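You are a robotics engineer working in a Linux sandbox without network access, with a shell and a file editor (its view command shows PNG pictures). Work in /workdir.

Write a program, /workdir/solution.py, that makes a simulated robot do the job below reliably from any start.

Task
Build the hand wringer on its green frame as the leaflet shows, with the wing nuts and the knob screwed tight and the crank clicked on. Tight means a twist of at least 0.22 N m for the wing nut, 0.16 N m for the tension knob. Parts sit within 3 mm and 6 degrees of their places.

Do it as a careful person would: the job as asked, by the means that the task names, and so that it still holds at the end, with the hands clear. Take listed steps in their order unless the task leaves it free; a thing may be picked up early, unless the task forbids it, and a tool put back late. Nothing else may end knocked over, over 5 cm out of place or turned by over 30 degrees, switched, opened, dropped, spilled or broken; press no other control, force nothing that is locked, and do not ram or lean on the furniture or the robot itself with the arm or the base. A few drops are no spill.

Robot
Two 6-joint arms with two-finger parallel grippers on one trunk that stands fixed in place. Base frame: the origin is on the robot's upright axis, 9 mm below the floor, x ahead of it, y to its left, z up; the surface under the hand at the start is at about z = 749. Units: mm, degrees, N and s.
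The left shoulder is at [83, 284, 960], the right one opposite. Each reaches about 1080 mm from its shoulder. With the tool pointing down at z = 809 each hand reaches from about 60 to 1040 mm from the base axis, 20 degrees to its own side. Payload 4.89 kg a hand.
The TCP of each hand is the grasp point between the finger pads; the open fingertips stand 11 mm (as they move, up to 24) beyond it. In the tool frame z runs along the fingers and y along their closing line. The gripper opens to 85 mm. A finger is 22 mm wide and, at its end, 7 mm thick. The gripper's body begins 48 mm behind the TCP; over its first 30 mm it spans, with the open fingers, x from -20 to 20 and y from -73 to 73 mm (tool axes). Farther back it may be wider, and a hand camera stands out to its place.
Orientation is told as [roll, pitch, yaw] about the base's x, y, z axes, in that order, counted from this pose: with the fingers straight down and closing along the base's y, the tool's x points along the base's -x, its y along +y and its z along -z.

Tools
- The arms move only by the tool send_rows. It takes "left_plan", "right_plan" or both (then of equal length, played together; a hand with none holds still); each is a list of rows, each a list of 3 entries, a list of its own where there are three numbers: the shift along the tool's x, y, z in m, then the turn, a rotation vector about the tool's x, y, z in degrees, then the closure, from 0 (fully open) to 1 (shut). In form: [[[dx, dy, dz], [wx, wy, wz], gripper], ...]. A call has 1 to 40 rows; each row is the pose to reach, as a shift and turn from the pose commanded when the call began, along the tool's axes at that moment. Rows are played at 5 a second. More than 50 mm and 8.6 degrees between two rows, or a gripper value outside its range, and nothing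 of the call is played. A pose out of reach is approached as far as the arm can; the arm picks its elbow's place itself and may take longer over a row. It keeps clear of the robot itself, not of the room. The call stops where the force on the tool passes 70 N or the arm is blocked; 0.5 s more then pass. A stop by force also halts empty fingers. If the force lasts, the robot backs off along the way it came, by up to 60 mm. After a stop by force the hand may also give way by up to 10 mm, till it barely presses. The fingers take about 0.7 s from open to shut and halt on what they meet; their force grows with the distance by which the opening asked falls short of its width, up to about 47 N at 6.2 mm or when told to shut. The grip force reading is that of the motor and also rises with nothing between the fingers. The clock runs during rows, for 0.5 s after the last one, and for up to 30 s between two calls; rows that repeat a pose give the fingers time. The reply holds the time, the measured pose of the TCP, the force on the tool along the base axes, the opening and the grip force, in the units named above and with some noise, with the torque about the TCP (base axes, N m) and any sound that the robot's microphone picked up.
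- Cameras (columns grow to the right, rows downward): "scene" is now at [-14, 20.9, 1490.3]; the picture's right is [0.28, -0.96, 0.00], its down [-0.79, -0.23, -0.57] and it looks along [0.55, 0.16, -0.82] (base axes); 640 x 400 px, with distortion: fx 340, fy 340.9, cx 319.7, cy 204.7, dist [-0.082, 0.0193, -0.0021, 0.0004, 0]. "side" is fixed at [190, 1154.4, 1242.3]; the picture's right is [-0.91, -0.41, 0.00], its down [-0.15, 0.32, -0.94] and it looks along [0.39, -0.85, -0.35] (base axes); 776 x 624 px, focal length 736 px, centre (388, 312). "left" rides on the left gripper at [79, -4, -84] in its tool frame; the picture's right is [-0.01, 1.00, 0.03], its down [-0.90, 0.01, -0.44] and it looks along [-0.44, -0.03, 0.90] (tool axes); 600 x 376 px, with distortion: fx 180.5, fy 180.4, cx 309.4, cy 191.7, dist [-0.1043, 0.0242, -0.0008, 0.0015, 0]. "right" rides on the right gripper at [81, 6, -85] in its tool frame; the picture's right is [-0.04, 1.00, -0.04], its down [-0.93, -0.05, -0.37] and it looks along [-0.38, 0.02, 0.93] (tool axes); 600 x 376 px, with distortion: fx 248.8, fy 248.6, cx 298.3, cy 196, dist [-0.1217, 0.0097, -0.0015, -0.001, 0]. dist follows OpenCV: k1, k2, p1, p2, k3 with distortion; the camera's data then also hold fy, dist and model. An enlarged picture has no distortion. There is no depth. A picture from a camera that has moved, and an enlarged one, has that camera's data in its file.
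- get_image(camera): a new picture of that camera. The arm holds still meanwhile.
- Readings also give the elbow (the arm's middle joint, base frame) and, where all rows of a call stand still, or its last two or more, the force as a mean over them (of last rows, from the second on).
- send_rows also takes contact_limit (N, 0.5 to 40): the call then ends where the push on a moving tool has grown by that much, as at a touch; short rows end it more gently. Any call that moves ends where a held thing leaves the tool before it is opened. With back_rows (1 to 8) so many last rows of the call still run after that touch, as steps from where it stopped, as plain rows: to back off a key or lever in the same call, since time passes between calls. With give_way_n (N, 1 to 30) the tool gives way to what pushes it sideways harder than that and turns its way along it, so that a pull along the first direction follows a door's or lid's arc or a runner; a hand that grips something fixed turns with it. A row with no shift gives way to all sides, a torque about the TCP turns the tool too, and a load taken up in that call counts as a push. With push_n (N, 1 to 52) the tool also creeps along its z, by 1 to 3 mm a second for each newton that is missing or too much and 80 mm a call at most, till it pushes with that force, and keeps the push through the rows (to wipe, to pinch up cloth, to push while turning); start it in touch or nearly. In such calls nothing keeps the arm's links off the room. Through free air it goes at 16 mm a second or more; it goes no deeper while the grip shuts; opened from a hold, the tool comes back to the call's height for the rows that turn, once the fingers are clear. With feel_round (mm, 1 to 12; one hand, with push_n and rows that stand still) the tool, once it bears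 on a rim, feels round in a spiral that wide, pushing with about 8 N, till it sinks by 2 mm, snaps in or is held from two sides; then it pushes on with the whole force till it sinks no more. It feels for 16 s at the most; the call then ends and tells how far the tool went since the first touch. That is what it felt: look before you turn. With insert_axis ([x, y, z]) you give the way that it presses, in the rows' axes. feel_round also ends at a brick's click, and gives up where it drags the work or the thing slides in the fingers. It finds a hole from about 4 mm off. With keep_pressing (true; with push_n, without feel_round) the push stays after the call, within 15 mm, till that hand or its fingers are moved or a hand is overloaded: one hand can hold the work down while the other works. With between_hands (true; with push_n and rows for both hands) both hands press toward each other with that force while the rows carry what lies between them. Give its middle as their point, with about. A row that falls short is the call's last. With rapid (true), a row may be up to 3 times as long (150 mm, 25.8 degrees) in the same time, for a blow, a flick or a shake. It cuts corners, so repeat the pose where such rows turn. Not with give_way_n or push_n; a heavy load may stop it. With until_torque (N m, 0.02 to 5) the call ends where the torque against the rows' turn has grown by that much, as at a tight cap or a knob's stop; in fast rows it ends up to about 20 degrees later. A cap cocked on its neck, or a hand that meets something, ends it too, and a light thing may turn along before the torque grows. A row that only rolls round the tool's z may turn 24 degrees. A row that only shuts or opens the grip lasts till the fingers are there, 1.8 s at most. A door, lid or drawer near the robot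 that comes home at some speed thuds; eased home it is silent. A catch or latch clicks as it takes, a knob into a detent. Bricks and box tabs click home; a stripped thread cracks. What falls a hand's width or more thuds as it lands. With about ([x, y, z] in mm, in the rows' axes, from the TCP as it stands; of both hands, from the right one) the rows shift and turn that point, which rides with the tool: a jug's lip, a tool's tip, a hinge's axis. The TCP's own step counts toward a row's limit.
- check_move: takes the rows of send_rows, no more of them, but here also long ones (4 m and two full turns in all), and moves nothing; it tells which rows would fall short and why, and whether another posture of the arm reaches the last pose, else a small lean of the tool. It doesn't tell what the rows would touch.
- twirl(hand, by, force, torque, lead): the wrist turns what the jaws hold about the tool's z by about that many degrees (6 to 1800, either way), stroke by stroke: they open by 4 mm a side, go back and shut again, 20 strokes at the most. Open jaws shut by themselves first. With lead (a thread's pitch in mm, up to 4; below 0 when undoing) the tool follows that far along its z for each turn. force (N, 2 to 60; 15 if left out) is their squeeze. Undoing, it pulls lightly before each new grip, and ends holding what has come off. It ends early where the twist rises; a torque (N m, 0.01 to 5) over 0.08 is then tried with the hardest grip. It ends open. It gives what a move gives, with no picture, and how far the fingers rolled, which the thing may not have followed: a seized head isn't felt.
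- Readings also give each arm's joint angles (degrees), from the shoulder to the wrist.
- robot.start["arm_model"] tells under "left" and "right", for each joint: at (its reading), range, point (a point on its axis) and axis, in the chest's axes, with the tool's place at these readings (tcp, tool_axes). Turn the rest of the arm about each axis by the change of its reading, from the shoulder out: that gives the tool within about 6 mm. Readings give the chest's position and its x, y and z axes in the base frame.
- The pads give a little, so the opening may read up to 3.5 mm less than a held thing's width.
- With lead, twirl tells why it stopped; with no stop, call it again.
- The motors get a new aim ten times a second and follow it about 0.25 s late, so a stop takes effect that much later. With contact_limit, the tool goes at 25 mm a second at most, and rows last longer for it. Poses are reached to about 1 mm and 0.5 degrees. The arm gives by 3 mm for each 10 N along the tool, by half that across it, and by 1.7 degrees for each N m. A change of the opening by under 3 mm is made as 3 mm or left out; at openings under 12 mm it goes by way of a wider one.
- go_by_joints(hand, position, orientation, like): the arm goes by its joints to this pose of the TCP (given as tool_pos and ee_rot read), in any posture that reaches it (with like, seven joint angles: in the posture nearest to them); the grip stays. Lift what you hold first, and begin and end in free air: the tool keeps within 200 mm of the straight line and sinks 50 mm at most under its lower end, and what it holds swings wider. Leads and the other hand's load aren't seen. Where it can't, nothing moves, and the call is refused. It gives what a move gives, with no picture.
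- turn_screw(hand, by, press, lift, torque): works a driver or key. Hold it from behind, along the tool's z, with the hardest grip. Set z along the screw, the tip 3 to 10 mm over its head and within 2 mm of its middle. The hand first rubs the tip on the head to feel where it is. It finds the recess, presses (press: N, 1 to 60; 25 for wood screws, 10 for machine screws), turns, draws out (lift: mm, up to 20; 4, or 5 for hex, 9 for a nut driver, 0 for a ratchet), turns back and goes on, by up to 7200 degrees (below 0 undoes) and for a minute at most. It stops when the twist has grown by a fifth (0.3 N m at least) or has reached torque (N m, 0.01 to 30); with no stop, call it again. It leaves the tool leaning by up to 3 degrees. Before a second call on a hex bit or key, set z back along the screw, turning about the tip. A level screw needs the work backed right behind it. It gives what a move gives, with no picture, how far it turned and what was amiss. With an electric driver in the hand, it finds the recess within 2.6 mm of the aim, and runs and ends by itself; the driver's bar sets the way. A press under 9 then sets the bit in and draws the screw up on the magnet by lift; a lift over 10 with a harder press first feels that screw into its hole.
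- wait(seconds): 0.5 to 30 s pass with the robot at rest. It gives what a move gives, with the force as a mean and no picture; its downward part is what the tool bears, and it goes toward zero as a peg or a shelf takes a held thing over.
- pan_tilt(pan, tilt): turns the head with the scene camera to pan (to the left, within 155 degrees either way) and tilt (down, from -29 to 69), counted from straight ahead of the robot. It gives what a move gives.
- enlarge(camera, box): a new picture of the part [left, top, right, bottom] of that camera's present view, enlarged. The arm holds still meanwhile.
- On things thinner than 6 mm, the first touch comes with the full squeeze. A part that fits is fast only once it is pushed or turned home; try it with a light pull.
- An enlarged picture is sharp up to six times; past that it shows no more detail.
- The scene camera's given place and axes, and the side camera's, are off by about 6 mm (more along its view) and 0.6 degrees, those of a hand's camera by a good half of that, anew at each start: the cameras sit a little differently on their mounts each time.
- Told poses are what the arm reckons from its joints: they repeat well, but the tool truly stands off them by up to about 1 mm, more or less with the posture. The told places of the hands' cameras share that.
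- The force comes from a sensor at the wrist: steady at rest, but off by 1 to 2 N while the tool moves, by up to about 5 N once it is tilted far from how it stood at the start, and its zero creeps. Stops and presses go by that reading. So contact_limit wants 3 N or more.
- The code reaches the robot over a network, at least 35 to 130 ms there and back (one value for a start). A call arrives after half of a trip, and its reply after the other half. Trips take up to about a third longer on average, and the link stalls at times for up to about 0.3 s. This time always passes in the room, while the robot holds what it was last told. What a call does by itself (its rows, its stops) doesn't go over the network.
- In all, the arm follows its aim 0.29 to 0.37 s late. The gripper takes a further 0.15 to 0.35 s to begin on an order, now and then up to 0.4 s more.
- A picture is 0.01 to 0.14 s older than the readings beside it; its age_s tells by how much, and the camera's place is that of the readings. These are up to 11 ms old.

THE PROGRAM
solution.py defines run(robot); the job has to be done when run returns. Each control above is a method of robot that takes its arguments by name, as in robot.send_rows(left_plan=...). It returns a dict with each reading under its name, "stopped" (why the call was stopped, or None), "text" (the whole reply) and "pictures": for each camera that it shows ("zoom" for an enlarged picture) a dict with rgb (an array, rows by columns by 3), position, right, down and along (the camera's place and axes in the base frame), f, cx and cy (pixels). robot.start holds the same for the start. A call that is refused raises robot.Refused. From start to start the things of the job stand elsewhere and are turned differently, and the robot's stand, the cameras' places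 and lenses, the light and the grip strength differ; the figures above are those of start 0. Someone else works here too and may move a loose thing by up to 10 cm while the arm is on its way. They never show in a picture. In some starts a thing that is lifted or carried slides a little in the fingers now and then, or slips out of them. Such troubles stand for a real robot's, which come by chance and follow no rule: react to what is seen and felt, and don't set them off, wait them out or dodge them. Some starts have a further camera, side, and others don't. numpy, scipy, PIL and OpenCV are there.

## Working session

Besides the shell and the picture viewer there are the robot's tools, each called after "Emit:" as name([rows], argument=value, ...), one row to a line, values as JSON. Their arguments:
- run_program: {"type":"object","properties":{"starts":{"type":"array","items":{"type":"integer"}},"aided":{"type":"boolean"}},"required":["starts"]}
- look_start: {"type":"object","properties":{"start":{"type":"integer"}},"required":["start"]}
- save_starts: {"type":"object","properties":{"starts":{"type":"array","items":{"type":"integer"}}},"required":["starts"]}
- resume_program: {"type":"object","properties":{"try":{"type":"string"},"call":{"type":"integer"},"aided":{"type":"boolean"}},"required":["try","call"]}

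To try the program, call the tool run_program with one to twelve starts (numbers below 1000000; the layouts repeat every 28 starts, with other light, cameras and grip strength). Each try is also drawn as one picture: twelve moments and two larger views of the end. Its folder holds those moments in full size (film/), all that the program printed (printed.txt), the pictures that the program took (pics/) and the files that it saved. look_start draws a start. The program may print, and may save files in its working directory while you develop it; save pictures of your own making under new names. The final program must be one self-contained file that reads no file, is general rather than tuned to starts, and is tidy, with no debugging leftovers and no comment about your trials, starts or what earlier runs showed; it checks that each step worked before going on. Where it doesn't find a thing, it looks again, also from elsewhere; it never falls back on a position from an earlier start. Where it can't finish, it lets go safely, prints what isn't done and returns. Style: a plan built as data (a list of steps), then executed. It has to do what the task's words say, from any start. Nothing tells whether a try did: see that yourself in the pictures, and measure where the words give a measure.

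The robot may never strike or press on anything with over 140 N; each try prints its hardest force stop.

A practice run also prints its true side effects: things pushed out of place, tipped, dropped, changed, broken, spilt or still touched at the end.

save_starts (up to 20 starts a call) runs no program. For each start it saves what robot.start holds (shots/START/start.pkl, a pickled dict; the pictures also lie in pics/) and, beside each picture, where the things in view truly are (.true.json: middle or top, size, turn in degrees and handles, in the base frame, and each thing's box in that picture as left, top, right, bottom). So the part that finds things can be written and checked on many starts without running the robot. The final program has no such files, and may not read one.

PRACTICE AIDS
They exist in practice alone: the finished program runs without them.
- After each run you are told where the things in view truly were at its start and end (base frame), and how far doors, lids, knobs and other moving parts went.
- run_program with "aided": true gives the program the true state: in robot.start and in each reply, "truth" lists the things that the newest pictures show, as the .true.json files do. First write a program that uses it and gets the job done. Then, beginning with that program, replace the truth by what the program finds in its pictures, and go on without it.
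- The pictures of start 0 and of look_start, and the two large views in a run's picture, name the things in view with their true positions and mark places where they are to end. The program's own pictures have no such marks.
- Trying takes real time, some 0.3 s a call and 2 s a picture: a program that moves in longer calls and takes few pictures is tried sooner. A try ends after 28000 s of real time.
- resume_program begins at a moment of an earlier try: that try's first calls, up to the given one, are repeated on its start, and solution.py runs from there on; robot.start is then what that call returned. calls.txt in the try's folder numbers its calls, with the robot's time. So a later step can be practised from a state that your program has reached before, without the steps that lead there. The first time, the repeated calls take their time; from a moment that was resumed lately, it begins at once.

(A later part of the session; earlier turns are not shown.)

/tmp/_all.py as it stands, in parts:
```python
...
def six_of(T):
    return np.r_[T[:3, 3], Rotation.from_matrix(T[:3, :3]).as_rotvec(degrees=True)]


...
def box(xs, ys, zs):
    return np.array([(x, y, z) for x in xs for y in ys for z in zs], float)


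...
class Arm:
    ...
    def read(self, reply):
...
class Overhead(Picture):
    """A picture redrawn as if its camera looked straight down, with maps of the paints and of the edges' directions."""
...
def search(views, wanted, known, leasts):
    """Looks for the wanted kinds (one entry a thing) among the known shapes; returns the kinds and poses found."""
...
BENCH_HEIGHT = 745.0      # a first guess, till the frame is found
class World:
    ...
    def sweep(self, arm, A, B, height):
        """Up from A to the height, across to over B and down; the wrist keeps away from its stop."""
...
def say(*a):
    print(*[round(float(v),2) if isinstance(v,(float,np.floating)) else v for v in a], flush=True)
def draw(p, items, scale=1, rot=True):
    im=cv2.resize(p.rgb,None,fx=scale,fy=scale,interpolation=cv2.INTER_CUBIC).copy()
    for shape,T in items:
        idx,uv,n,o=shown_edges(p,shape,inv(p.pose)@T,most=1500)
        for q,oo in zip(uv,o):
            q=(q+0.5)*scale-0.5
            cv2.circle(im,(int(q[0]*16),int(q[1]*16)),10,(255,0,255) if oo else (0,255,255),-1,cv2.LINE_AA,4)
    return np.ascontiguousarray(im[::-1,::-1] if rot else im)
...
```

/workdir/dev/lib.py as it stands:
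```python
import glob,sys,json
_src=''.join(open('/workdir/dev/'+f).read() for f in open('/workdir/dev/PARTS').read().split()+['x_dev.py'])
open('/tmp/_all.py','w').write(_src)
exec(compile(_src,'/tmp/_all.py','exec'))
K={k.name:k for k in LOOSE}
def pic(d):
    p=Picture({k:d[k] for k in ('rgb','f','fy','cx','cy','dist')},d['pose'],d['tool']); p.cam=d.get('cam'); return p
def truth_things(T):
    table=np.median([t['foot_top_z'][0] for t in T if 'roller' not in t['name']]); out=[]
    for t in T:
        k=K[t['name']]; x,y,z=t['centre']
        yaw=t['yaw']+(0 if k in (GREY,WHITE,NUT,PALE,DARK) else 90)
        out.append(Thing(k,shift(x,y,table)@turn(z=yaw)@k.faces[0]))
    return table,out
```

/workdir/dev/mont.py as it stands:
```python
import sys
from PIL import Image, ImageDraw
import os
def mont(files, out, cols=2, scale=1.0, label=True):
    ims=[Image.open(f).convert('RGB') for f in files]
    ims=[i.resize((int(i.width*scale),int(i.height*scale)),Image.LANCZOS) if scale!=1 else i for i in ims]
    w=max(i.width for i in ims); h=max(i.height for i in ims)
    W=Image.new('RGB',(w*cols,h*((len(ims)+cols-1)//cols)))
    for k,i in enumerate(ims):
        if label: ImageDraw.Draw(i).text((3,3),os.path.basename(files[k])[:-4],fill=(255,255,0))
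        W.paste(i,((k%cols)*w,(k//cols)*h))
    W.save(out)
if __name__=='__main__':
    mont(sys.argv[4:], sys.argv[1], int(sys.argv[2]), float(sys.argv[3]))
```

```bash
cd /workdir/dev; cat > t_see0.py <<'E'
exec(open('lib.py').read())
ims=[]
for run in sorted(glob.glob('../runs/019_*')):
    d=pickle.load(open(run+'/sweep.pkl','rb'))
    p=pic(d['pics'][0]); t0=time.time()
    v=Overhead(p,box((350,1150),(-400,600),(BENCH_HEIGHT,BENCH_HEIGHT+260)),[])
    if run.endswith('113'): Image.fromarray(np.hstack([np.rot90(x) for x in (v.rgb,(np.dstack([v.maps['print'],abs(v.maps['straight']),abs(v.maps['slanted'])])*255).astype(np.uint8))])).save('/tmp/b.png')
    items=[]
    for kind in (FRAME,LEAFLET):
        f=search([v],[kind],[],(0.2,))
        say(run[-3:],kind.name,f[0][2],six_of(f[0][1]))
        items.append((kind.shape,f[0][1]))
    ims.append(draw(p,items,rot=False))
Image.fromarray(np.vstack([np.hstack(ims[i:i+3]) for i in range(0,12,3)])).save('/tmp/a.png')
E
python3 t_see0.py | grep leaf;  cd ..; python3 dev/mont.py /tmp/c.png 1 1 /tmp/b.png
```

```text
113 leaflet 0.43 [ 876.6  -223.24  745.94    0.01   -0.     11.11]
114 leaflet 0.4 [ 674.01 -142.19  746.02   -0.01    0.     -1.52]
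115 leaflet 0.4 [ 722.87 -113.84  745.94   -0.     -0.     -2.37]
116 leaflet 0.36 [ 709.33 -203.31  745.98    0.     -0.     -5.04]
117 leaflet 0.4 [ 734.18 -116.96  745.99    0.     -0.     -8.31]
118 leaflet 0.46 [719.97 -73.84 746.08  -0.     0.     3.85]
119 leaflet 0.4 [ 874.77 -209.13  746.04   -0.01   -0.      0.84]
120 leaflet 0.39 [ 796.67 -181.8   746.04    0.     -0.    -10.48]
121 leaflet 0.42 [ 994.9  -132.16  746.02    0.01   -0.     -0.21]
122 leaflet 0.38 [839.77 -31.42 746.03   0.    -0.    -2.98]
123 leaflet 0.35 [782.73   2.05 745.96  -0.     0.    -2.9 ]
124 leaflet 0.39 [814.98 -35.97 746.1   -0.     0.     1.71]
```

View /tmp/b.png

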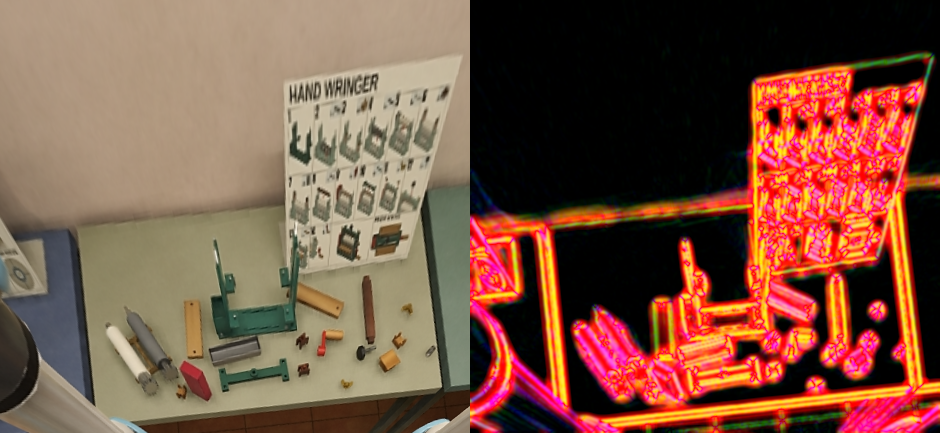

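```bash
cd /workdir; ls dev; cat dev/PARTS; wc -l dev/*.py
```

```text
[ctx3] leaflet = A3 420x297 leaning back 30 deg (top 150 behind foot, 258 high); grid lines: x -201..201 step 67.2, from foot 8, 94.5, 182, 269 along slope. cradle = H: rails at y=+-55 (10 wide), x +-72, ~14 high; rollers 80 apart.
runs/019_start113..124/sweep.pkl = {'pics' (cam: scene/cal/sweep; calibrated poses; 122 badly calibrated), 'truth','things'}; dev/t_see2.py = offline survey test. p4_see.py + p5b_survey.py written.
PARTS
base0.py
build.sh
dump.py
fake.py
frame_fit.pkl
lib.py
m_frame.py
m_grip.py
m_parts.py
m_sock.py
meas.py
mont.py
p1_geom.py
p2_parts.py
p3_robot.py
p4_see.py
p5_world.py
p5b_survey.py
p6_hand.py
p7_job.py
see1.sh
see2.sh
t_cal.py
t_col.py
t_crop.py
t_ik.py
t_leaf.py
t_maps.py
t_plan.py
t_see0.py
t_see1.py
t_see2.py
t_show.py
tri.py
x_dev.py
x_exp1.py
x_exp2.py
x_seed.py
x_servo.py
x_sweep.py
p1_geom.py p2_parts.py p3_robot.py p4_see.py p5_world.py p5b_survey.py p6_hand.py p7_job.py
    58 dev/base0.py
     8 dev/dump.py
    31 dev/fake.py
    14 dev/lib.py
    21 dev/m_frame.py
    28 dev/m_grip.py
    79 dev/m_parts.py
    19 dev/m_sock.py
    76 dev/meas.py
    14 dev/mont.py
   320 dev/p1_geom.py
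   195 dev/p2_parts.py
   162 dev/p3_robot.py
   209 dev/p4_see.py
   152 dev/p5_world.py
   155 dev/p5b_survey.py
   154 dev/p6_hand.py
    74 dev/p7_job.py
     9 dev/t_cal.py
    26 dev/t_col.py
    12 dev/t_crop.py
     9 dev/t_ik.py
    20 dev/t_leaf.py
    12 dev/t_maps.py
     7 dev/t_plan.py
    14 dev/t_see0.py
    30 dev/t_see1.py
    30 dev/t_see2.py
     9 dev/t_show.py
    16 dev/tri.py
    52 dev/x_dev.py
     3 dev/x_exp1.py
    33 dev/x_exp2.py
    23 dev/x_seed.py
    20 dev/x_servo.py
    14 dev/x_sweep.py
  2108 total
```

```bash
cd /workdir/dev; cat p1_geom.py
```

```text
import functools
import itertools
import math
from dataclasses import dataclass, field

import cv2
import numpy as np
from scipy.optimize import least_squares
from scipy.spatial import ConvexHull, KDTree
from scipy.spatial.transform import Rotation


# ---------------------------------------------------------------- poses (4 x 4 matrices, mm and degrees)

def shift(x=0.0, y=0.0, z=0.0):
    T = np.eye(4)
    T[:3, 3] = x, y, z
    return T


def turn(x=0.0, y=0.0, z=0.0):
    T = np.eye(4)
    T[:3, :3] = cv2.Rodrigues(np.radians(np.array([x, y, z], float)))[0]
    return T


def motion(six):
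    """The pose that is shifted by the first three numbers and turned by the last three."""
    T = turn(*six[3:])
    T[:3, 3] = six[:3]
    return T


def six_of(T):
    return np.r_[T[:3, 3], Rotation.from_matrix(T[:3, :3]).as_rotvec(degrees=True)]


def inv(T):
    U = np.eye(4)
    U[:3, :3] = T[:3, :3].T
    U[:3, 3] = -T[:3, :3].T @ T[:3, 3]
    return U


def apply(T, points):
    return np.asarray(points, float) @ T[:3, :3].T + T[:3, 3]


def unit(v):
    v = np.asarray(v, float)
    return v / np.maximum(np.linalg.norm(v, axis=-1, keepdims=True), 1e-9)


def heading(v):
    return math.degrees(math.atan2(v[1], v[0]))


def wrap(angle, period=360.0):
    return (angle + period / 2) % period - period / 2


def apart(A, B):
    """Distance and angle between two poses."""
    d = six_of(inv(A) @ B)
    return np.linalg.norm(d[:3]), np.linalg.norm(d[3:])


# ---------------------------------------------------------------- shapes made of convex solids

def box(xs, ys, zs):
    return np.array([(x, y, z) for x in xs for y in ys for z in zs], float)


def pm(half):
    return -half, half


def lathe(profile, at=(0, 0, 0), axis=2, sides=24):
    """A solid of revolution from (radius, height) pairs."""
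    a = np.arange(sides) * 2 * np.pi / sides
    points = np.vstack([np.c_[r * np.cos(a), r * np.sin(a), np.full(sides, h)] for r, h in profile])
    return np.roll(points, axis + 1, axis=1) + at


def mirrored(solids, *axes):
    for axis in axes:
        solids = list(solids) + [s * np.where(np.arange(3) == axis, -1, 1) for s in solids]
    return solids


class Shape:
    """A union of convex solids, with the rims of its holes, and points strewn along its edges."""

    def __init__(self, solids, rims=(), step=2.0):
        self.solids = solids
        self.corners = np.vstack(list(solids) + [ring for ring, _ in rims])
        planes, edges, first = [], [], 0
        for k, solid in enumerate(solids):
            hull = ConvexHull(solid)
            planes.append(np.unique(hull.equations.round(5), axis=0))
            for i, (triangle, others) in enumerate(zip(hull.simplices, hull.neighbors)):
                for opposite, j in enumerate(others):
                    n1, n2 = hull.equations[i, :3], hull.equations[j, :3]
                    if i < j and n1 @ n2 < 0.9995:
                        edges.append((*(np.delete(triangle, opposite) + first), k, *n1, *n2))
            first += len(solid)
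        for ring, normal in rims:
            edges += [(first + i, first + (i + 1) % len(ring), -1, *normal, *normal) for i in range(len(ring))]
            first += len(ring)
        self.planes = np.vstack(planes)
        self.starts = np.cumsum([0] + [len(p) for p in planes[:-1]])
        self._strew(np.array(edges), step)
        self.low, self.high = self.corners.min(0), self.corners.max(0)
        self.centre = (self.low + self.high) / 2
        self.radius = np.linalg.norm(self.corners - self.centre, axis=1).max()
        skin = np.vstack([self.corners, self.points])
        self.skin = skin[np.unique(np.round(skin / 4), axis=0, return_index=True)[1]]

    def _strew(self, edges, step):
        ends = edges[:, :2].astype(int)
        length = np.linalg.norm(self.corners[ends[:, 1]] - self.corners[ends[:, 0]], axis=1)
        count = np.maximum(1, np.round(length / step)).astype(int)
        which = np.repeat(np.arange(len(edges)), count)
        part = np.concatenate([(np.arange(n) + 0.5) / n for n in count])
        a, b = self.corners[ends[which, 0]], self.corners[ends[which, 1]]
        points, n1, n2 = a + (b - a) * part[:, None], edges[which, 3:6], edges[which, 6:9]
        rim = edges[which, 2] < 0
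        off1 = self.depth(points + 0.1 * unit(n1 - n2) + 0.02 * n1) > 0
        off2 = self.depth(points + 0.1 * unit(n2 - n1) + 0.02 * n2) > 0
        ahead = self.depth(points + 0.1 * unit(n1 + n2)) > 0
        keep = rim | ~(off1 | off2) | ((off1 != off2) & ahead)
        self.points, self.along = points[keep], unit(b - a)[keep]
        self.n1, self.n2 = n1[keep], n2[keep]
        self.sharp = (rim | ((n1 * n2).sum(1) < 0.87))[keep]
        self.weight = (length / count / step)[which][keep]
        self.ends, self.part = ends[which][keep], part[keep]

    def depth(self, points):
        """How deep each point lies inside the shape (negative outside)."""
        height = points @ self.planes[:, :3].T + self.planes[:, 3]
        return -np.maximum.reduceat(height, self.starts, axis=1).min(1)

    def hides(self, eye, points, slack=0.5):
        """Whether the shape lies between the eye and each point."""
        ray = (points - eye).astype(np.float32)
        rate = ray @ self.planes[:, :3].T.astype(np.float32)
        rate[np.abs(rate) < 1e-6] = 1e-6
        at = -(self.planes[:, :3] @ eye + self.planes[:, 3] + 0.05).astype(np.float32) / rate
        enter = np.maximum.reduceat(np.where(rate < 0, at, 0), self.starts, axis=1)
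        leave = np.minimum.reduceat(np.where(rate > 0, at, 1), self.starts, axis=1)
        return ((leave - enter) * np.linalg.norm(ray, axis=1)[:, None] > slack * 0.1).any(1)

    def edges_seen(self, eye, most=None):
        """Indices of the edge points that show from the eye, and which of them are on an outline."""
        to_eye = eye - self.points
        f1, f2 = (self.n1 * to_eye).sum(1) > 0, (self.n2 * to_eye).sum(1) > 0
        index = np.flatnonzero((f1 != f2) | (self.sharp & f1))
        if most and len(index) > most:
            index = index[np.linspace(0, len(index) - 1, most).astype(int)]
        index = index[~self.hides(eye, self.points[index])]
        return index, (f1 != f2)[index]


def distance(shape, pose, other, other_pose, limit):
    """About how far two shapes are apart, up to the limit; negative where they overlap."""
    T = inv(other_pose) @ pose
    if np.linalg.norm(apply(T, shape.centre) - other.centre) < shape.radius + other.radius + limit:
        for a, b, U in ((shape, other, T), (other, shape, inv(T))):
            points = apply(U, a.skin)
            points = points[((points > b.low - limit) & (points < b.high + limit)).all(1)]
            if len(points):
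                limit = min(limit, -b.depth(points).max())
    return limit


# ---------------------------------------------------------------- pictures

class Picture:
    """A picture with its camera. A hand's picture keeps the tool's pose, so the camera's mount can be corrected."""

    def __init__(self, data, pose=None, tool=None):
        self.rgb = data["rgb"]
        self.height, self.width = self.rgb.shape[:2]
        self.f = np.array([data["f"], data.get("fy", data["f"])], float)
        self.centre = np.array([data["cx"], data["cy"]], float)
        self.dist = None if data.get("dist") is None else np.array(data["dist"], float)
        self.pose = camera_pose(data) if pose is None else pose
        self.tool = tool
        self.smooth = cv2.GaussianBlur(np.sqrt(self.rgb.astype(np.float32) + 6) * 16, (0, 0), 0.8)

    def pixels(self, points):
        """Pixels of points that are given in the camera's axes."""
        xy = points[:, :2] / np.maximum(points[:, 2:], 1.0)
        if self.dist is not None:
            k1, k2, p1, p2, _ = self.dist
            x, y = xy.T
            r2 = np.minimum(x * x + y * y, 0.9 / (3 * abs(k1)) if k2 < 0.45 * k1 * k1 else 9)
            xy = xy * (1 + k1 * r2 + k2 * r2 * r2)[:, None] + np.c_[2 * p1 * x * y + p2 * (r2 + 2 * x * x),
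                                                                    2 * p2 * x * y + p1 * (r2 + 2 * y * y)]
        return xy * self.f + self.centre

    def project(self, points):
        return self.pixels(apply(inv(self.pose), np.atleast_2d(points)))

    def inside(self, uv, margin=0):
        return (uv >= margin).all(-1) & (uv <= np.array([self.width, self.height]) - 1 - margin).all(-1)

    def rays(self, uv):
        xy = (np.atleast_2d(uv) - self.centre) / self.f
        if self.dist is not None:
            xy = cv2.undistortPointsIter(xy[:, None].astype(float), np.eye(3), self.dist, None, None,
                                         (cv2.TERM_CRITERIA_COUNT, 30, 0))[:, 0]
        return unit(np.c_[xy, np.ones(len(xy))] @ self.pose[:3, :3].T)

    def on_level(self, uv, z):
        """Where the rays of these pixels meet the level z."""
        rays = self.rays(uv)
        return self.pose[:3, 3] + rays * (z - self.pose[2, 3]) / np.minimum(rays[:, 2:], -0.05)

    def scale(self, point):
        """Pixels to the millimetre at a point."""
        return self.f[0] / max((point - self.pose[:3, 3]) @ self.pose[:3, 2], 30.0)


def camera_pose(data):
    T = shift(*data["position"])
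    T[:3, :3] = Rotation.from_matrix(np.c_[data["right"], data["down"], data["along"]]).as_matrix()
    return T


def sample(image, uv):
    uv = uv.astype(np.float32)
    flat = uv.reshape(len(uv), -1, 2)
    values = cv2.remap(image, flat[..., 0], flat[..., 1], cv2.INTER_LINEAR, borderMode=cv2.BORDER_REPLICATE)
    return values.reshape(uv.shape[:-1] + image.shape[2:])


# ---------------------------------------------------------------- fitting a shape to the edges in pictures

def shown_edges(picture, shape, in_camera, screens=(), most=700):
    """The edge points that show when the shape has this pose in the camera's axes: indices, pixels, normals,
    and which are on an outline. Screens are other shapes, with their poses in the base frame, that may hide it."""
    index, outline = shape.edges_seen(inv(in_camera)[:3, 3], most)
    points = apply(in_camera, shape.points[index])
    uv = picture.pixels(points)
    along = picture.pixels(points + 0.2 * shape.along[index] @ in_camera[:3, :3].T) - uv
    keep = picture.inside(uv, 3) & (points[:, 2] > 20)
    keep &= np.linalg.norm(along, axis=1) * points[:, 2] > 0.05 * picture.f[0]
    for screen, pose in screens:
        if keep.any():
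            T = inv(pose) @ picture.pose
            keep[keep] = ~screen.hides(T[:3, 3], apply(T, points[keep]))
    return index[keep], uv[keep], unit(along[keep])[:, ::-1] * [1, -1], outline[keep]


def edge_offsets(picture, uv, normal, reach, choices=3):
    """The strongest edges across each point within reach pixels: their offsets and strengths."""
    steps = np.arange(-math.ceil(reach) - 2, math.ceil(reach) + 3)
    line = uv[:, None] + normal[:, None] * steps[:, None]
    side = (normal[:, ::-1] * [1, -1])[:, None]
    profile = sum(sample(picture.smooth, line + k * side) for k in (-2, -1, 0, 1, 2)) / 5
    slope = np.linalg.norm(profile[:, 2:] - profile[:, :-2], axis=2) / 2
    before, here, after = slope[:, :-2], slope[:, 1:-1], slope[:, 2:]
    peak = np.where((here > before) & (here >= after), here, 0)
    offset = steps[2:-2] + 0.5 * (before - after) / np.minimum(before - 2 * here + after, -1e-6)
    best = np.argsort(-peak, axis=1)[:, :choices]
    return np.take_along_axis(offset, best, 1), np.take_along_axis(peak, best, 1)


def fit_edges(views, shape, place, spread, reaches, screens=()):
    """Finds the numbers x for which the shape, at place(x, picture) in each camera's axes, lies on the pictures'
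    edges. spread tells how far each number may be from zero; reaches (mm) are the search widths, round by round.
    Returns x, its standard errors and the share of the outline that has an edge under it."""
    x, spread = np.zeros(len(spread)), np.asarray(spread, float)
    errors, support = spread.copy(), 0.0
    for reach in reaches:
        matches = []
        for picture in views:
            T = place(x, picture)
            index, uv, normal, outline = shown_edges(picture, shape, T, screens)
            if len(index) >= 5:
                scale = picture.f[0] / np.median(apply(T, shape.points[index])[:, 2])
                width = max(reach * scale, 2.0)
                offset, strength = edge_offsets(picture, uv, normal, width)
                found = (uv * normal).sum(1)[:, None] + offset
                trust = np.clip((strength - 1.0) / np.where(outline, 9.0, 6.0)[:, None], 0, 1)
                matches.append((picture, index, normal, outline, found, trust, width))
        if not matches:
            return x, spread, 0.0
        for narrowing in (0.7, 0.5, 0.35, 0.3):
            lhs, rhs, held, shown = np.diag(1 / spread ** 2), -x / spread ** 2, 0.0, 1e-9
            for picture, index, normal, outline, found, trust, width in matches:
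                def across(y):
                    return (picture.pixels(apply(place(y, picture), shape.points[index])) * normal).sum(1)
                now = across(x)
                slope = np.stack([(across(x + 0.01 * e) - now) / 0.01 for e in np.eye(len(x))], 1)
                miss = found - now[:, None]
                vote = trust * np.exp(-0.5 * (miss / max(width * narrowing, 0.7)) ** 2)
                pick = vote.argmax(1)[:, None]
                miss, vote = np.take_along_axis(miss, pick, 1)[:, 0], np.take_along_axis(vote, pick, 1)[:, 0]
                weight = vote * shape.weight[index] * 0.5
                lhs += slope.T @ (slope * weight[:, None])
                rhs += slope.T @ (miss * weight)
                held += (shape.weight[index] * outline * np.minimum(1, 3 * vote) * (np.abs(miss) < max(1.5, width / 2))).sum()
                shown += (shape.weight[index] * outline).sum()
            x = x + np.linalg.solve(lhs, rhs)
        errors, support = np.sqrt(np.diag(np.linalg.inv(lhs))), held / shown
    return x, errors, support


def refine(views, shape, pose, spread, reaches=(4, 2, 1, 0.6), screens=(), axes=None):
    """The shape's pose fitted to the pictures, and the fit's support. The six spreads count about the shape's
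    middle, along the given axes (those of the base if none are given)."""
    pivot = shift(*apply(pose, shape.centre))
    if axes is not None:
        pivot[:3, :3] = axes[:3, :3]
    rest = inv(pivot) @ pose
    x, _, support = fit_edges(views, shape, lambda x, p: inv(p.pose) @ pivot @ motion(x) @ rest,
                              spread, reaches, screens)
    return pivot @ motion(x) @ rest, support
```

```bash
cd /workdir/dev; cat p2_parts.py
```

```text
# ---------------------------------------------------------------- the gripper

X, Y, Z = np.eye(3)
FULL_GAP = 85.0


def fingertip(gap):
    """How far the fingertips stand beyond the TCP at this opening."""
    return math.sqrt(57.5 ** 2 - (37 - (FULL_GAP - gap) / 2) ** 2) - 33


def slab(half, outline):
    return np.array([(x, y, z) for y, z in outline for x in pm(half)], float)


@functools.lru_cache(None)
def gripper(gap, whole=True):
    """The gripper in the tool's axes, at an opening of whole millimetres; if whole, with its wrist and camera."""
    y, t = gap / 2, fingertip(gap)
    swing = math.asin(37 / 57.5) - math.asin((37 - (FULL_GAP - gap) / 2) / 57.5)
    ky = 30.6 + 31.5 * math.cos(swing) + 3.75 * math.sin(swing)
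    kz = -83.5 + 31.5 * math.sin(swing) - 3.75 * math.cos(swing)
    finger = [box(pm(11), (y, y + 7), (t - 37.5, t)),
              slab(7.5, [(y + 7, t - 4), (y + 12.5, t - 6), (y + 13, t - 38), (y + 7, t - 38)]),
              slab(13.5, [(y + 7, t - 42), (y + 28, t - 44), (y + 31, t - 49), (ky + 6, kz), (ky, kz - 6), (ky - 6, kz)]),
              slab(19.5, [(y + 2, t - 43), (y + 8, t - 38), (y + 14, t - 44), (19, -82), (8, -77)]),
              slab(7, [(25, -90), (ky, kz - 6), (ky, kz + 6), (25, -78)])]
    body = [np.vstack([box(pm(17), pm(24), (-60,)), lathe([(39, -100), (39, -145)], sides=12)]),
            lathe([(41, -145), (41, -200)], sides=12), box((-55, -30), pm(25), (-130, -85)),
            apply(shift(86, 0, -94) @ turn(y=-25), box(pm(19), pm(21), pm(17))), box((35, 80), pm(8), (-130, -98))]
    return Shape(mirrored(finger, 1) + (body if whole else body[:1]), step=5.0)


@dataclass(eq=False)
class Grasp:
    pose: np.ndarray      # of the tool, in the part's axes
    width: float
    cost: float = 0.0

    @property
    def opening(self):
        return min(FULL_GAP, self.width + 13)


ALL_ROUND = tuple(range(-180, 180, 15))


def pinches(points, closing, width, beyond, tilts=(0,), approach=-Z):
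    """Grasps that close through one of the points and whose fingertips reach so far beyond it; the tool is
    tilted about the closing line, and either way round. Earlier points and depths are the better ones."""
    found = []
    for (i, point), (j, depth), tilt in itertools.product(enumerate(points), enumerate(beyond), tilts):
        z = turn(*closing * tilt)[:3, :3] @ approach
        T = shift(*(point + z * (depth - fingertip(width))))
        T[:3, :3] = np.c_[np.cross(closing, z), closing, z]
        found += [Grasp(T @ turn(z=spin), width, 0.5 * i + j + abs(tilt) / 15) for spin in (0, 180)]
    return found


def along(ys, z):
    return [(0, y, z) for y in ys]


# ---------------------------------------------------------------- the wringer
# The frame's axes: x across it, y along the rollers toward the gears, z up from the table under its middle.

POST_Y, POST_TOP, SLOT_FLOOR, STUD_TOP = 105.0, 198.0, 58.0, 226.3
GREY_AXIS, WHITE_AXIS, BRIDGE_TOP, BOSS_TOP, BAR_TOP = 82.0, 128.0, 210.0, 218.0, 192.0
STUDS = ((-26.0, POST_Y), (26.0, -POST_Y))


def rim(radius, at, axis=2, side=1):
    return lathe([(radius, 0)], at, axis, 16), side * np.eye(3)[axis]


def peg(radius, bottom, top, x=0.0, y=0.0, chamfer=1.2):
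    return lathe([(radius, bottom), (radius, top - chamfer), (radius - chamfer, top)], (x, y, 0), sides=16)


def frame_shape():
    post = np.vstack([box((10.5, 36), (100, 110), (SLOT_FLOOR, POST_TOP - 5)), box((13.5, 36), (101.5, 108.5), (POST_TOP,))])
    solids = mirrored([post, box((30.2, 83.8), (73.2, 99.8), (73, 80)), peg(3.5, 80, 91.3, 60, 82)], 0, 1)
    solids += mirrored([box(pm(36), (100, 110), (8, SLOT_FLOOR)), box(pm(19.8), (88, 91), (8, 12))], 1)
    solids += mirrored([box((28, 31), pm(59.8), (8, 12)), box((32.8, 36.6), (110, 149), (50, 60)),
                        box((24, 32.8), (110, 117), (50, 59))], 0)
    solids += [box(pm(44.6), (-121.8, 150.5), (0, 8)), box(pm(36.6), (110, 149), (8, 50)),
               box(pm(36.6), (149, 152.3), (50, 60.5))]
    for x, y in STUDS:
        solids += [peg(4, POST_TOP, STUD_TOP, x, y, 1.0), peg(3.85, POST_TOP, 208.3, -x, y)]
    return Shape(solids, step=3.0)


def bearing_solids():
    horn = np.vstack([box((10.3, 18), (5.7, 11.7), (14,)), box((11.8, 18), (7.1, 11.7), (23,))])
    return [box(pm(10), pm(5.7), (0, 14))] + mirrored([box(pm(18), (5.7, 11.7), (0, 14))], 1) + mirrored([horn], 0, 1)


def roller_solids():
    return [lathe([(21, -91.5), (23, -89.5), (23, 89.5), (21, 91.5)], axis=1, sides=32),
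            lathe([(9.9, -120.5), (9.9, 120.5)], axis=1), lathe([(25.8, 120.5), (25.8, 132.5)], axis=1)]


def pan_solids():
    corner = np.array([(x, y, z) for x, y in ((25.6, 81), (24.3, 84.3), (21, 85.6), (21, 84), (24, 81)) for z in (0, 22)])
    return ([box(pm(24), pm(84), (0, 1.5))] + mirrored([box((24, 25.6), pm(81), (0, 22))], 0)
            + mirrored([box(pm(21), (84, 85.6), (0, 22))], 1) + mirrored([corner], 0, 1))


def nut_solids():
    outline = ((6, 1.8), (11.5, 1.8), (19.8, 12), (19.8, 21.3), (12.8, 21.3), (6, 10))
    return [lathe([(9, 0), (9, 11)])] + mirrored([np.array([(x, y, z) for x, z in outline for y in pm(1.8)])], 0)


def leaflet_shape():
    lean = turn(y=30)
    cells = [box((0,), (y, y + 134.4), (z, z + 87))[[0, 1, 3, 2]] for y in (-201.6, -67.2, 67.2) for z in (8, 95, 182)]
    return Shape([apply(lean, box((0, 2), pm(210), (0, 297)))], [(apply(lean, cell), -lean[:3, 0]) for cell in cells], step=6.0)


def spins(step):
    return [turn(z=angle) for angle in range(0, 360, step)]


@dataclass(eq=False)
class Kind:
    name: str
    paints: str                                   # of its solids, in order; the last one is for all the rest
    shape: Shape
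    count: int
    faces: list                                   # turns from its own axes to the ways in which it can lie
    twins: list                                   # turns that leave it the same
    holds: list = field(default_factory=list)     # grasps with which it is fitted
    others: list = field(default_factory=list)    # further grasps, to move it or to turn it over on the table
    raised: float = 0.0                           # how far it lies above the table

    def __post_init__(self):
        rests = []
        for face in self.faces:
            x, y, _ = apply(face, self.shape.centre)
            rests.append(shift(-x, -y, self.raised - apply(face, self.shape.corners)[:, 2].min()) @ face)
        self.faces = rests


UPRIGHT = np.eye(4)
SLIGHT = (0, -15, 15, -30, 30)
FRAME = Kind("frame", "green", frame_shape(), 1, [UPRIGHT], [UPRIGHT])
PAN = Kind("drip pan", "steel", Shape(pan_solids()), 1, [UPRIGHT], spins(180),
           pinches(along((22, 10, 35), 15), X, 52, (6,), (0, -15, 15)), pinches(along((0, 45, 65), 15), X, 52, (6,), SLIGHT))
PALE = Kind("pale bearing block", "wood", Shape(bearing_solids(), step=1.0), 2, [UPRIGHT], spins(180),
            pinches([(0, 0, 9.5)], Y, 23.4, (4.5, 1.5), SLIGHT),
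            pinches([(0, 0, 9.5)], Y, 23.4, (4.5, 0), ALL_ROUND) + pinches([(0, 0, 9.5)], X, 36, (4.5, 0), ALL_ROUND))
DARK = Kind("dark bearing block", "brown",
            Shape([s * [1, 1, -1] + [0, 0, 23] for s in bearing_solids()] + [peg(5.2, 23, 34, chamfer=2)], step=1.0),
            2, [UPRIGHT], spins(180), pinches([(0, 0, 17)], Y, 23.4, (4,), SLIGHT),
            pinches([(0, 0, 16)], Y, 23.4, (5, 0), ALL_ROUND) + pinches([(0, 0, 16)], X, 36, (5, 0), ALL_ROUND))
SPRING = Kind("coil spring", "wire", Shape([lathe([(9.3, 0.5), (9.3, 27)])], [rim(6.8, (0, 0, 27))], step=1.0), 2, [UPRIGHT],
              spins(30), pinches([(0, 0, 17)], Y, 18.4, (5,), SLIGHT), pinches([(0, 0, 14)], Y, 18.4, (5, 0), ALL_ROUND))
GREY = Kind("grey roller", "grey steel", Shape(roller_solids() + [lathe([(6.3, -139), (6.3, -120.5)], axis=1)]), 1, [UPRIGHT], [UPRIGHT],
            pinches(along((15, -15, 28), 0), X, 46, (11,), (0, -15, 15)), raised=4.9)
WHITE = Kind("white roller", "white steel", Shape(roller_solids()), 1, [UPRIGHT], [UPRIGHT], GREY.holds, raised=4.9)
BAR = Kind("pressure bar", "brown", Shape([box(pm(15), pm(98.4), (0, 12))] + mirrored([box(pm(9.7), (98.4, 115.2), (0, 12))], 1)),
           1, [UPRIGHT], spins(180), pinches(along((0, 20, 40), 7), X, 30, (4.5, 2), (0, -15, 15)),
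           pinches(along((60, 80), 7), X, 30, (4.5, 0), SLIGHT))
GUARD = Kind("gear guard", "red", Shape([box(pm(31.9), (12.4, 14.9), (0, 107.7)), box(pm(29.4), (-14.9, 12.4), (105.2, 107.7))]
                                 + mirrored([box((29.4, 31.9), (-14.9, 12.4), (0, 107.7))], 0)),
             1, [UPRIGHT], [UPRIGHT], pinches([(0, 3, 97)], X, 64, (8,), SLIGHT), pinches([(0, 0, 95)], X, 64, (8,), ALL_ROUND))
BRIDGE = Kind("top bridge", "green", Shape([box(pm(13.9), pm(93.6), (0, 12)), lathe([(13, 12), (13, 20)])]
                                  + mirrored([box(pm(35.9), (93.6, 116.4), (0, 12))], 1),
                                  [rim(4.75, (x, y, 12)) for x in pm(26) for y in pm(POST_Y)] + [rim(6.6, (0, 0, 20))]),
              1, [UPRIGHT], spins(180), pinches(along((0, 20, 40), 7), X, 28, (4.5, 2), (0, -15, 15)),
              pinches(along((60, 75), 7), X, 28, (4.5, 0), SLIGHT))
NUT = Kind("wing nut", "brass", Shape(nut_solids(), [rim(3.9, (0, 0, 0), side=-1), rim(3.9, (0, 0, 11))], step=1.0), 2,
           [turn(x=90), UPRIGHT], spins(180), pinches([(0, 0, 16.5)], X, 39.8, (7,)),
           pinches([(0, 0, 16.5)], X, 39.8, (4, 1, -1), ALL_ROUND) + pinches([(0, 0, 5.5)], X, 22, (3,), (-90, 90)))
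KNOB = Kind("tension knob", "black steel",
            Shape([np.vstack([lathe([(20, 49), (20, 60.5)], sides=6), lathe([(10.6, 44.6)], sides=6)]),
                   lathe([(3.9, 0), (4.8, 1), (4.8, 44.6)], sides=16)], step=1.0),
            1, [turn(x=90), turn(x=90) @ turn(z=30)], spins(60), pinches([(0, 0, 55)], Y, 35, (8,), (-45, 45, -35, 35, -55, 55)),
            pinches([(0, 0, 55)], Y, 35, (8,), ALL_ROUND))
BOARD = Kind("feed board", "wood", Shape([box(pm(26), pm(97), (0, 12))], [rim(4.25, (0, y, 12)) for y in pm(82)]), 2, [UPRIGHT],
             spins(180), pinches(along((0, 15, -15), 7), X, 52, (4.5,)), pinches(along((30, 50, 70), 7), X, 52, (4.5, 0), SLIGHT))
CRANK = Kind("crank", "red red wood", Shape([lathe([(12.8, -23.5), (12.8, 0)], axis=1), box((0, 65.5), (-21.8, -12.2), pm(4.8)),
                             lathe([(8.8, -21.8), (13, -32), (13, -76), (9, -82)], (58, 0, 0), axis=1)],
                            [(box(pm(5.85), (0,), pm(5.85))[[0, 1, 3, 2]], Y)], step=1.5),
             1, [UPRIGHT], [UPRIGHT], pinches([(58, -45, 0)], X, 26, (10, 7), SLIGHT),
             pinches([(28, -17, 0)], Y, 9.8, (9, 4), SLIGHT))
STAND = Kind("wooden stand", "wood", Shape([box(pm(26), pm(26), (0, 3.3)), box(pm(20), pm(20), (3.3, 24))]), 1,
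             [UPRIGHT, turn(x=180)], spins(90))
CRADLE = Kind("cradle", "wood", Shape([box(pm(20), pm(49), (0, 5))] + mirrored([box(pm(72), (48, 62), (0, 8))], 1)), 1,
              [UPRIGHT], spins(180))
LEAFLET = Kind("leaflet", "print", leaflet_shape(), 1, [UPRIGHT], [UPRIGHT])
FACING = (FRAME, LEAFLET)      # these face the robot
LOOSE = (GUARD, BRIDGE, CRANK, BOARD, BAR, GREY, WHITE, PAN, KNOB, STAND, DARK, NUT, PALE, SPRING)
```

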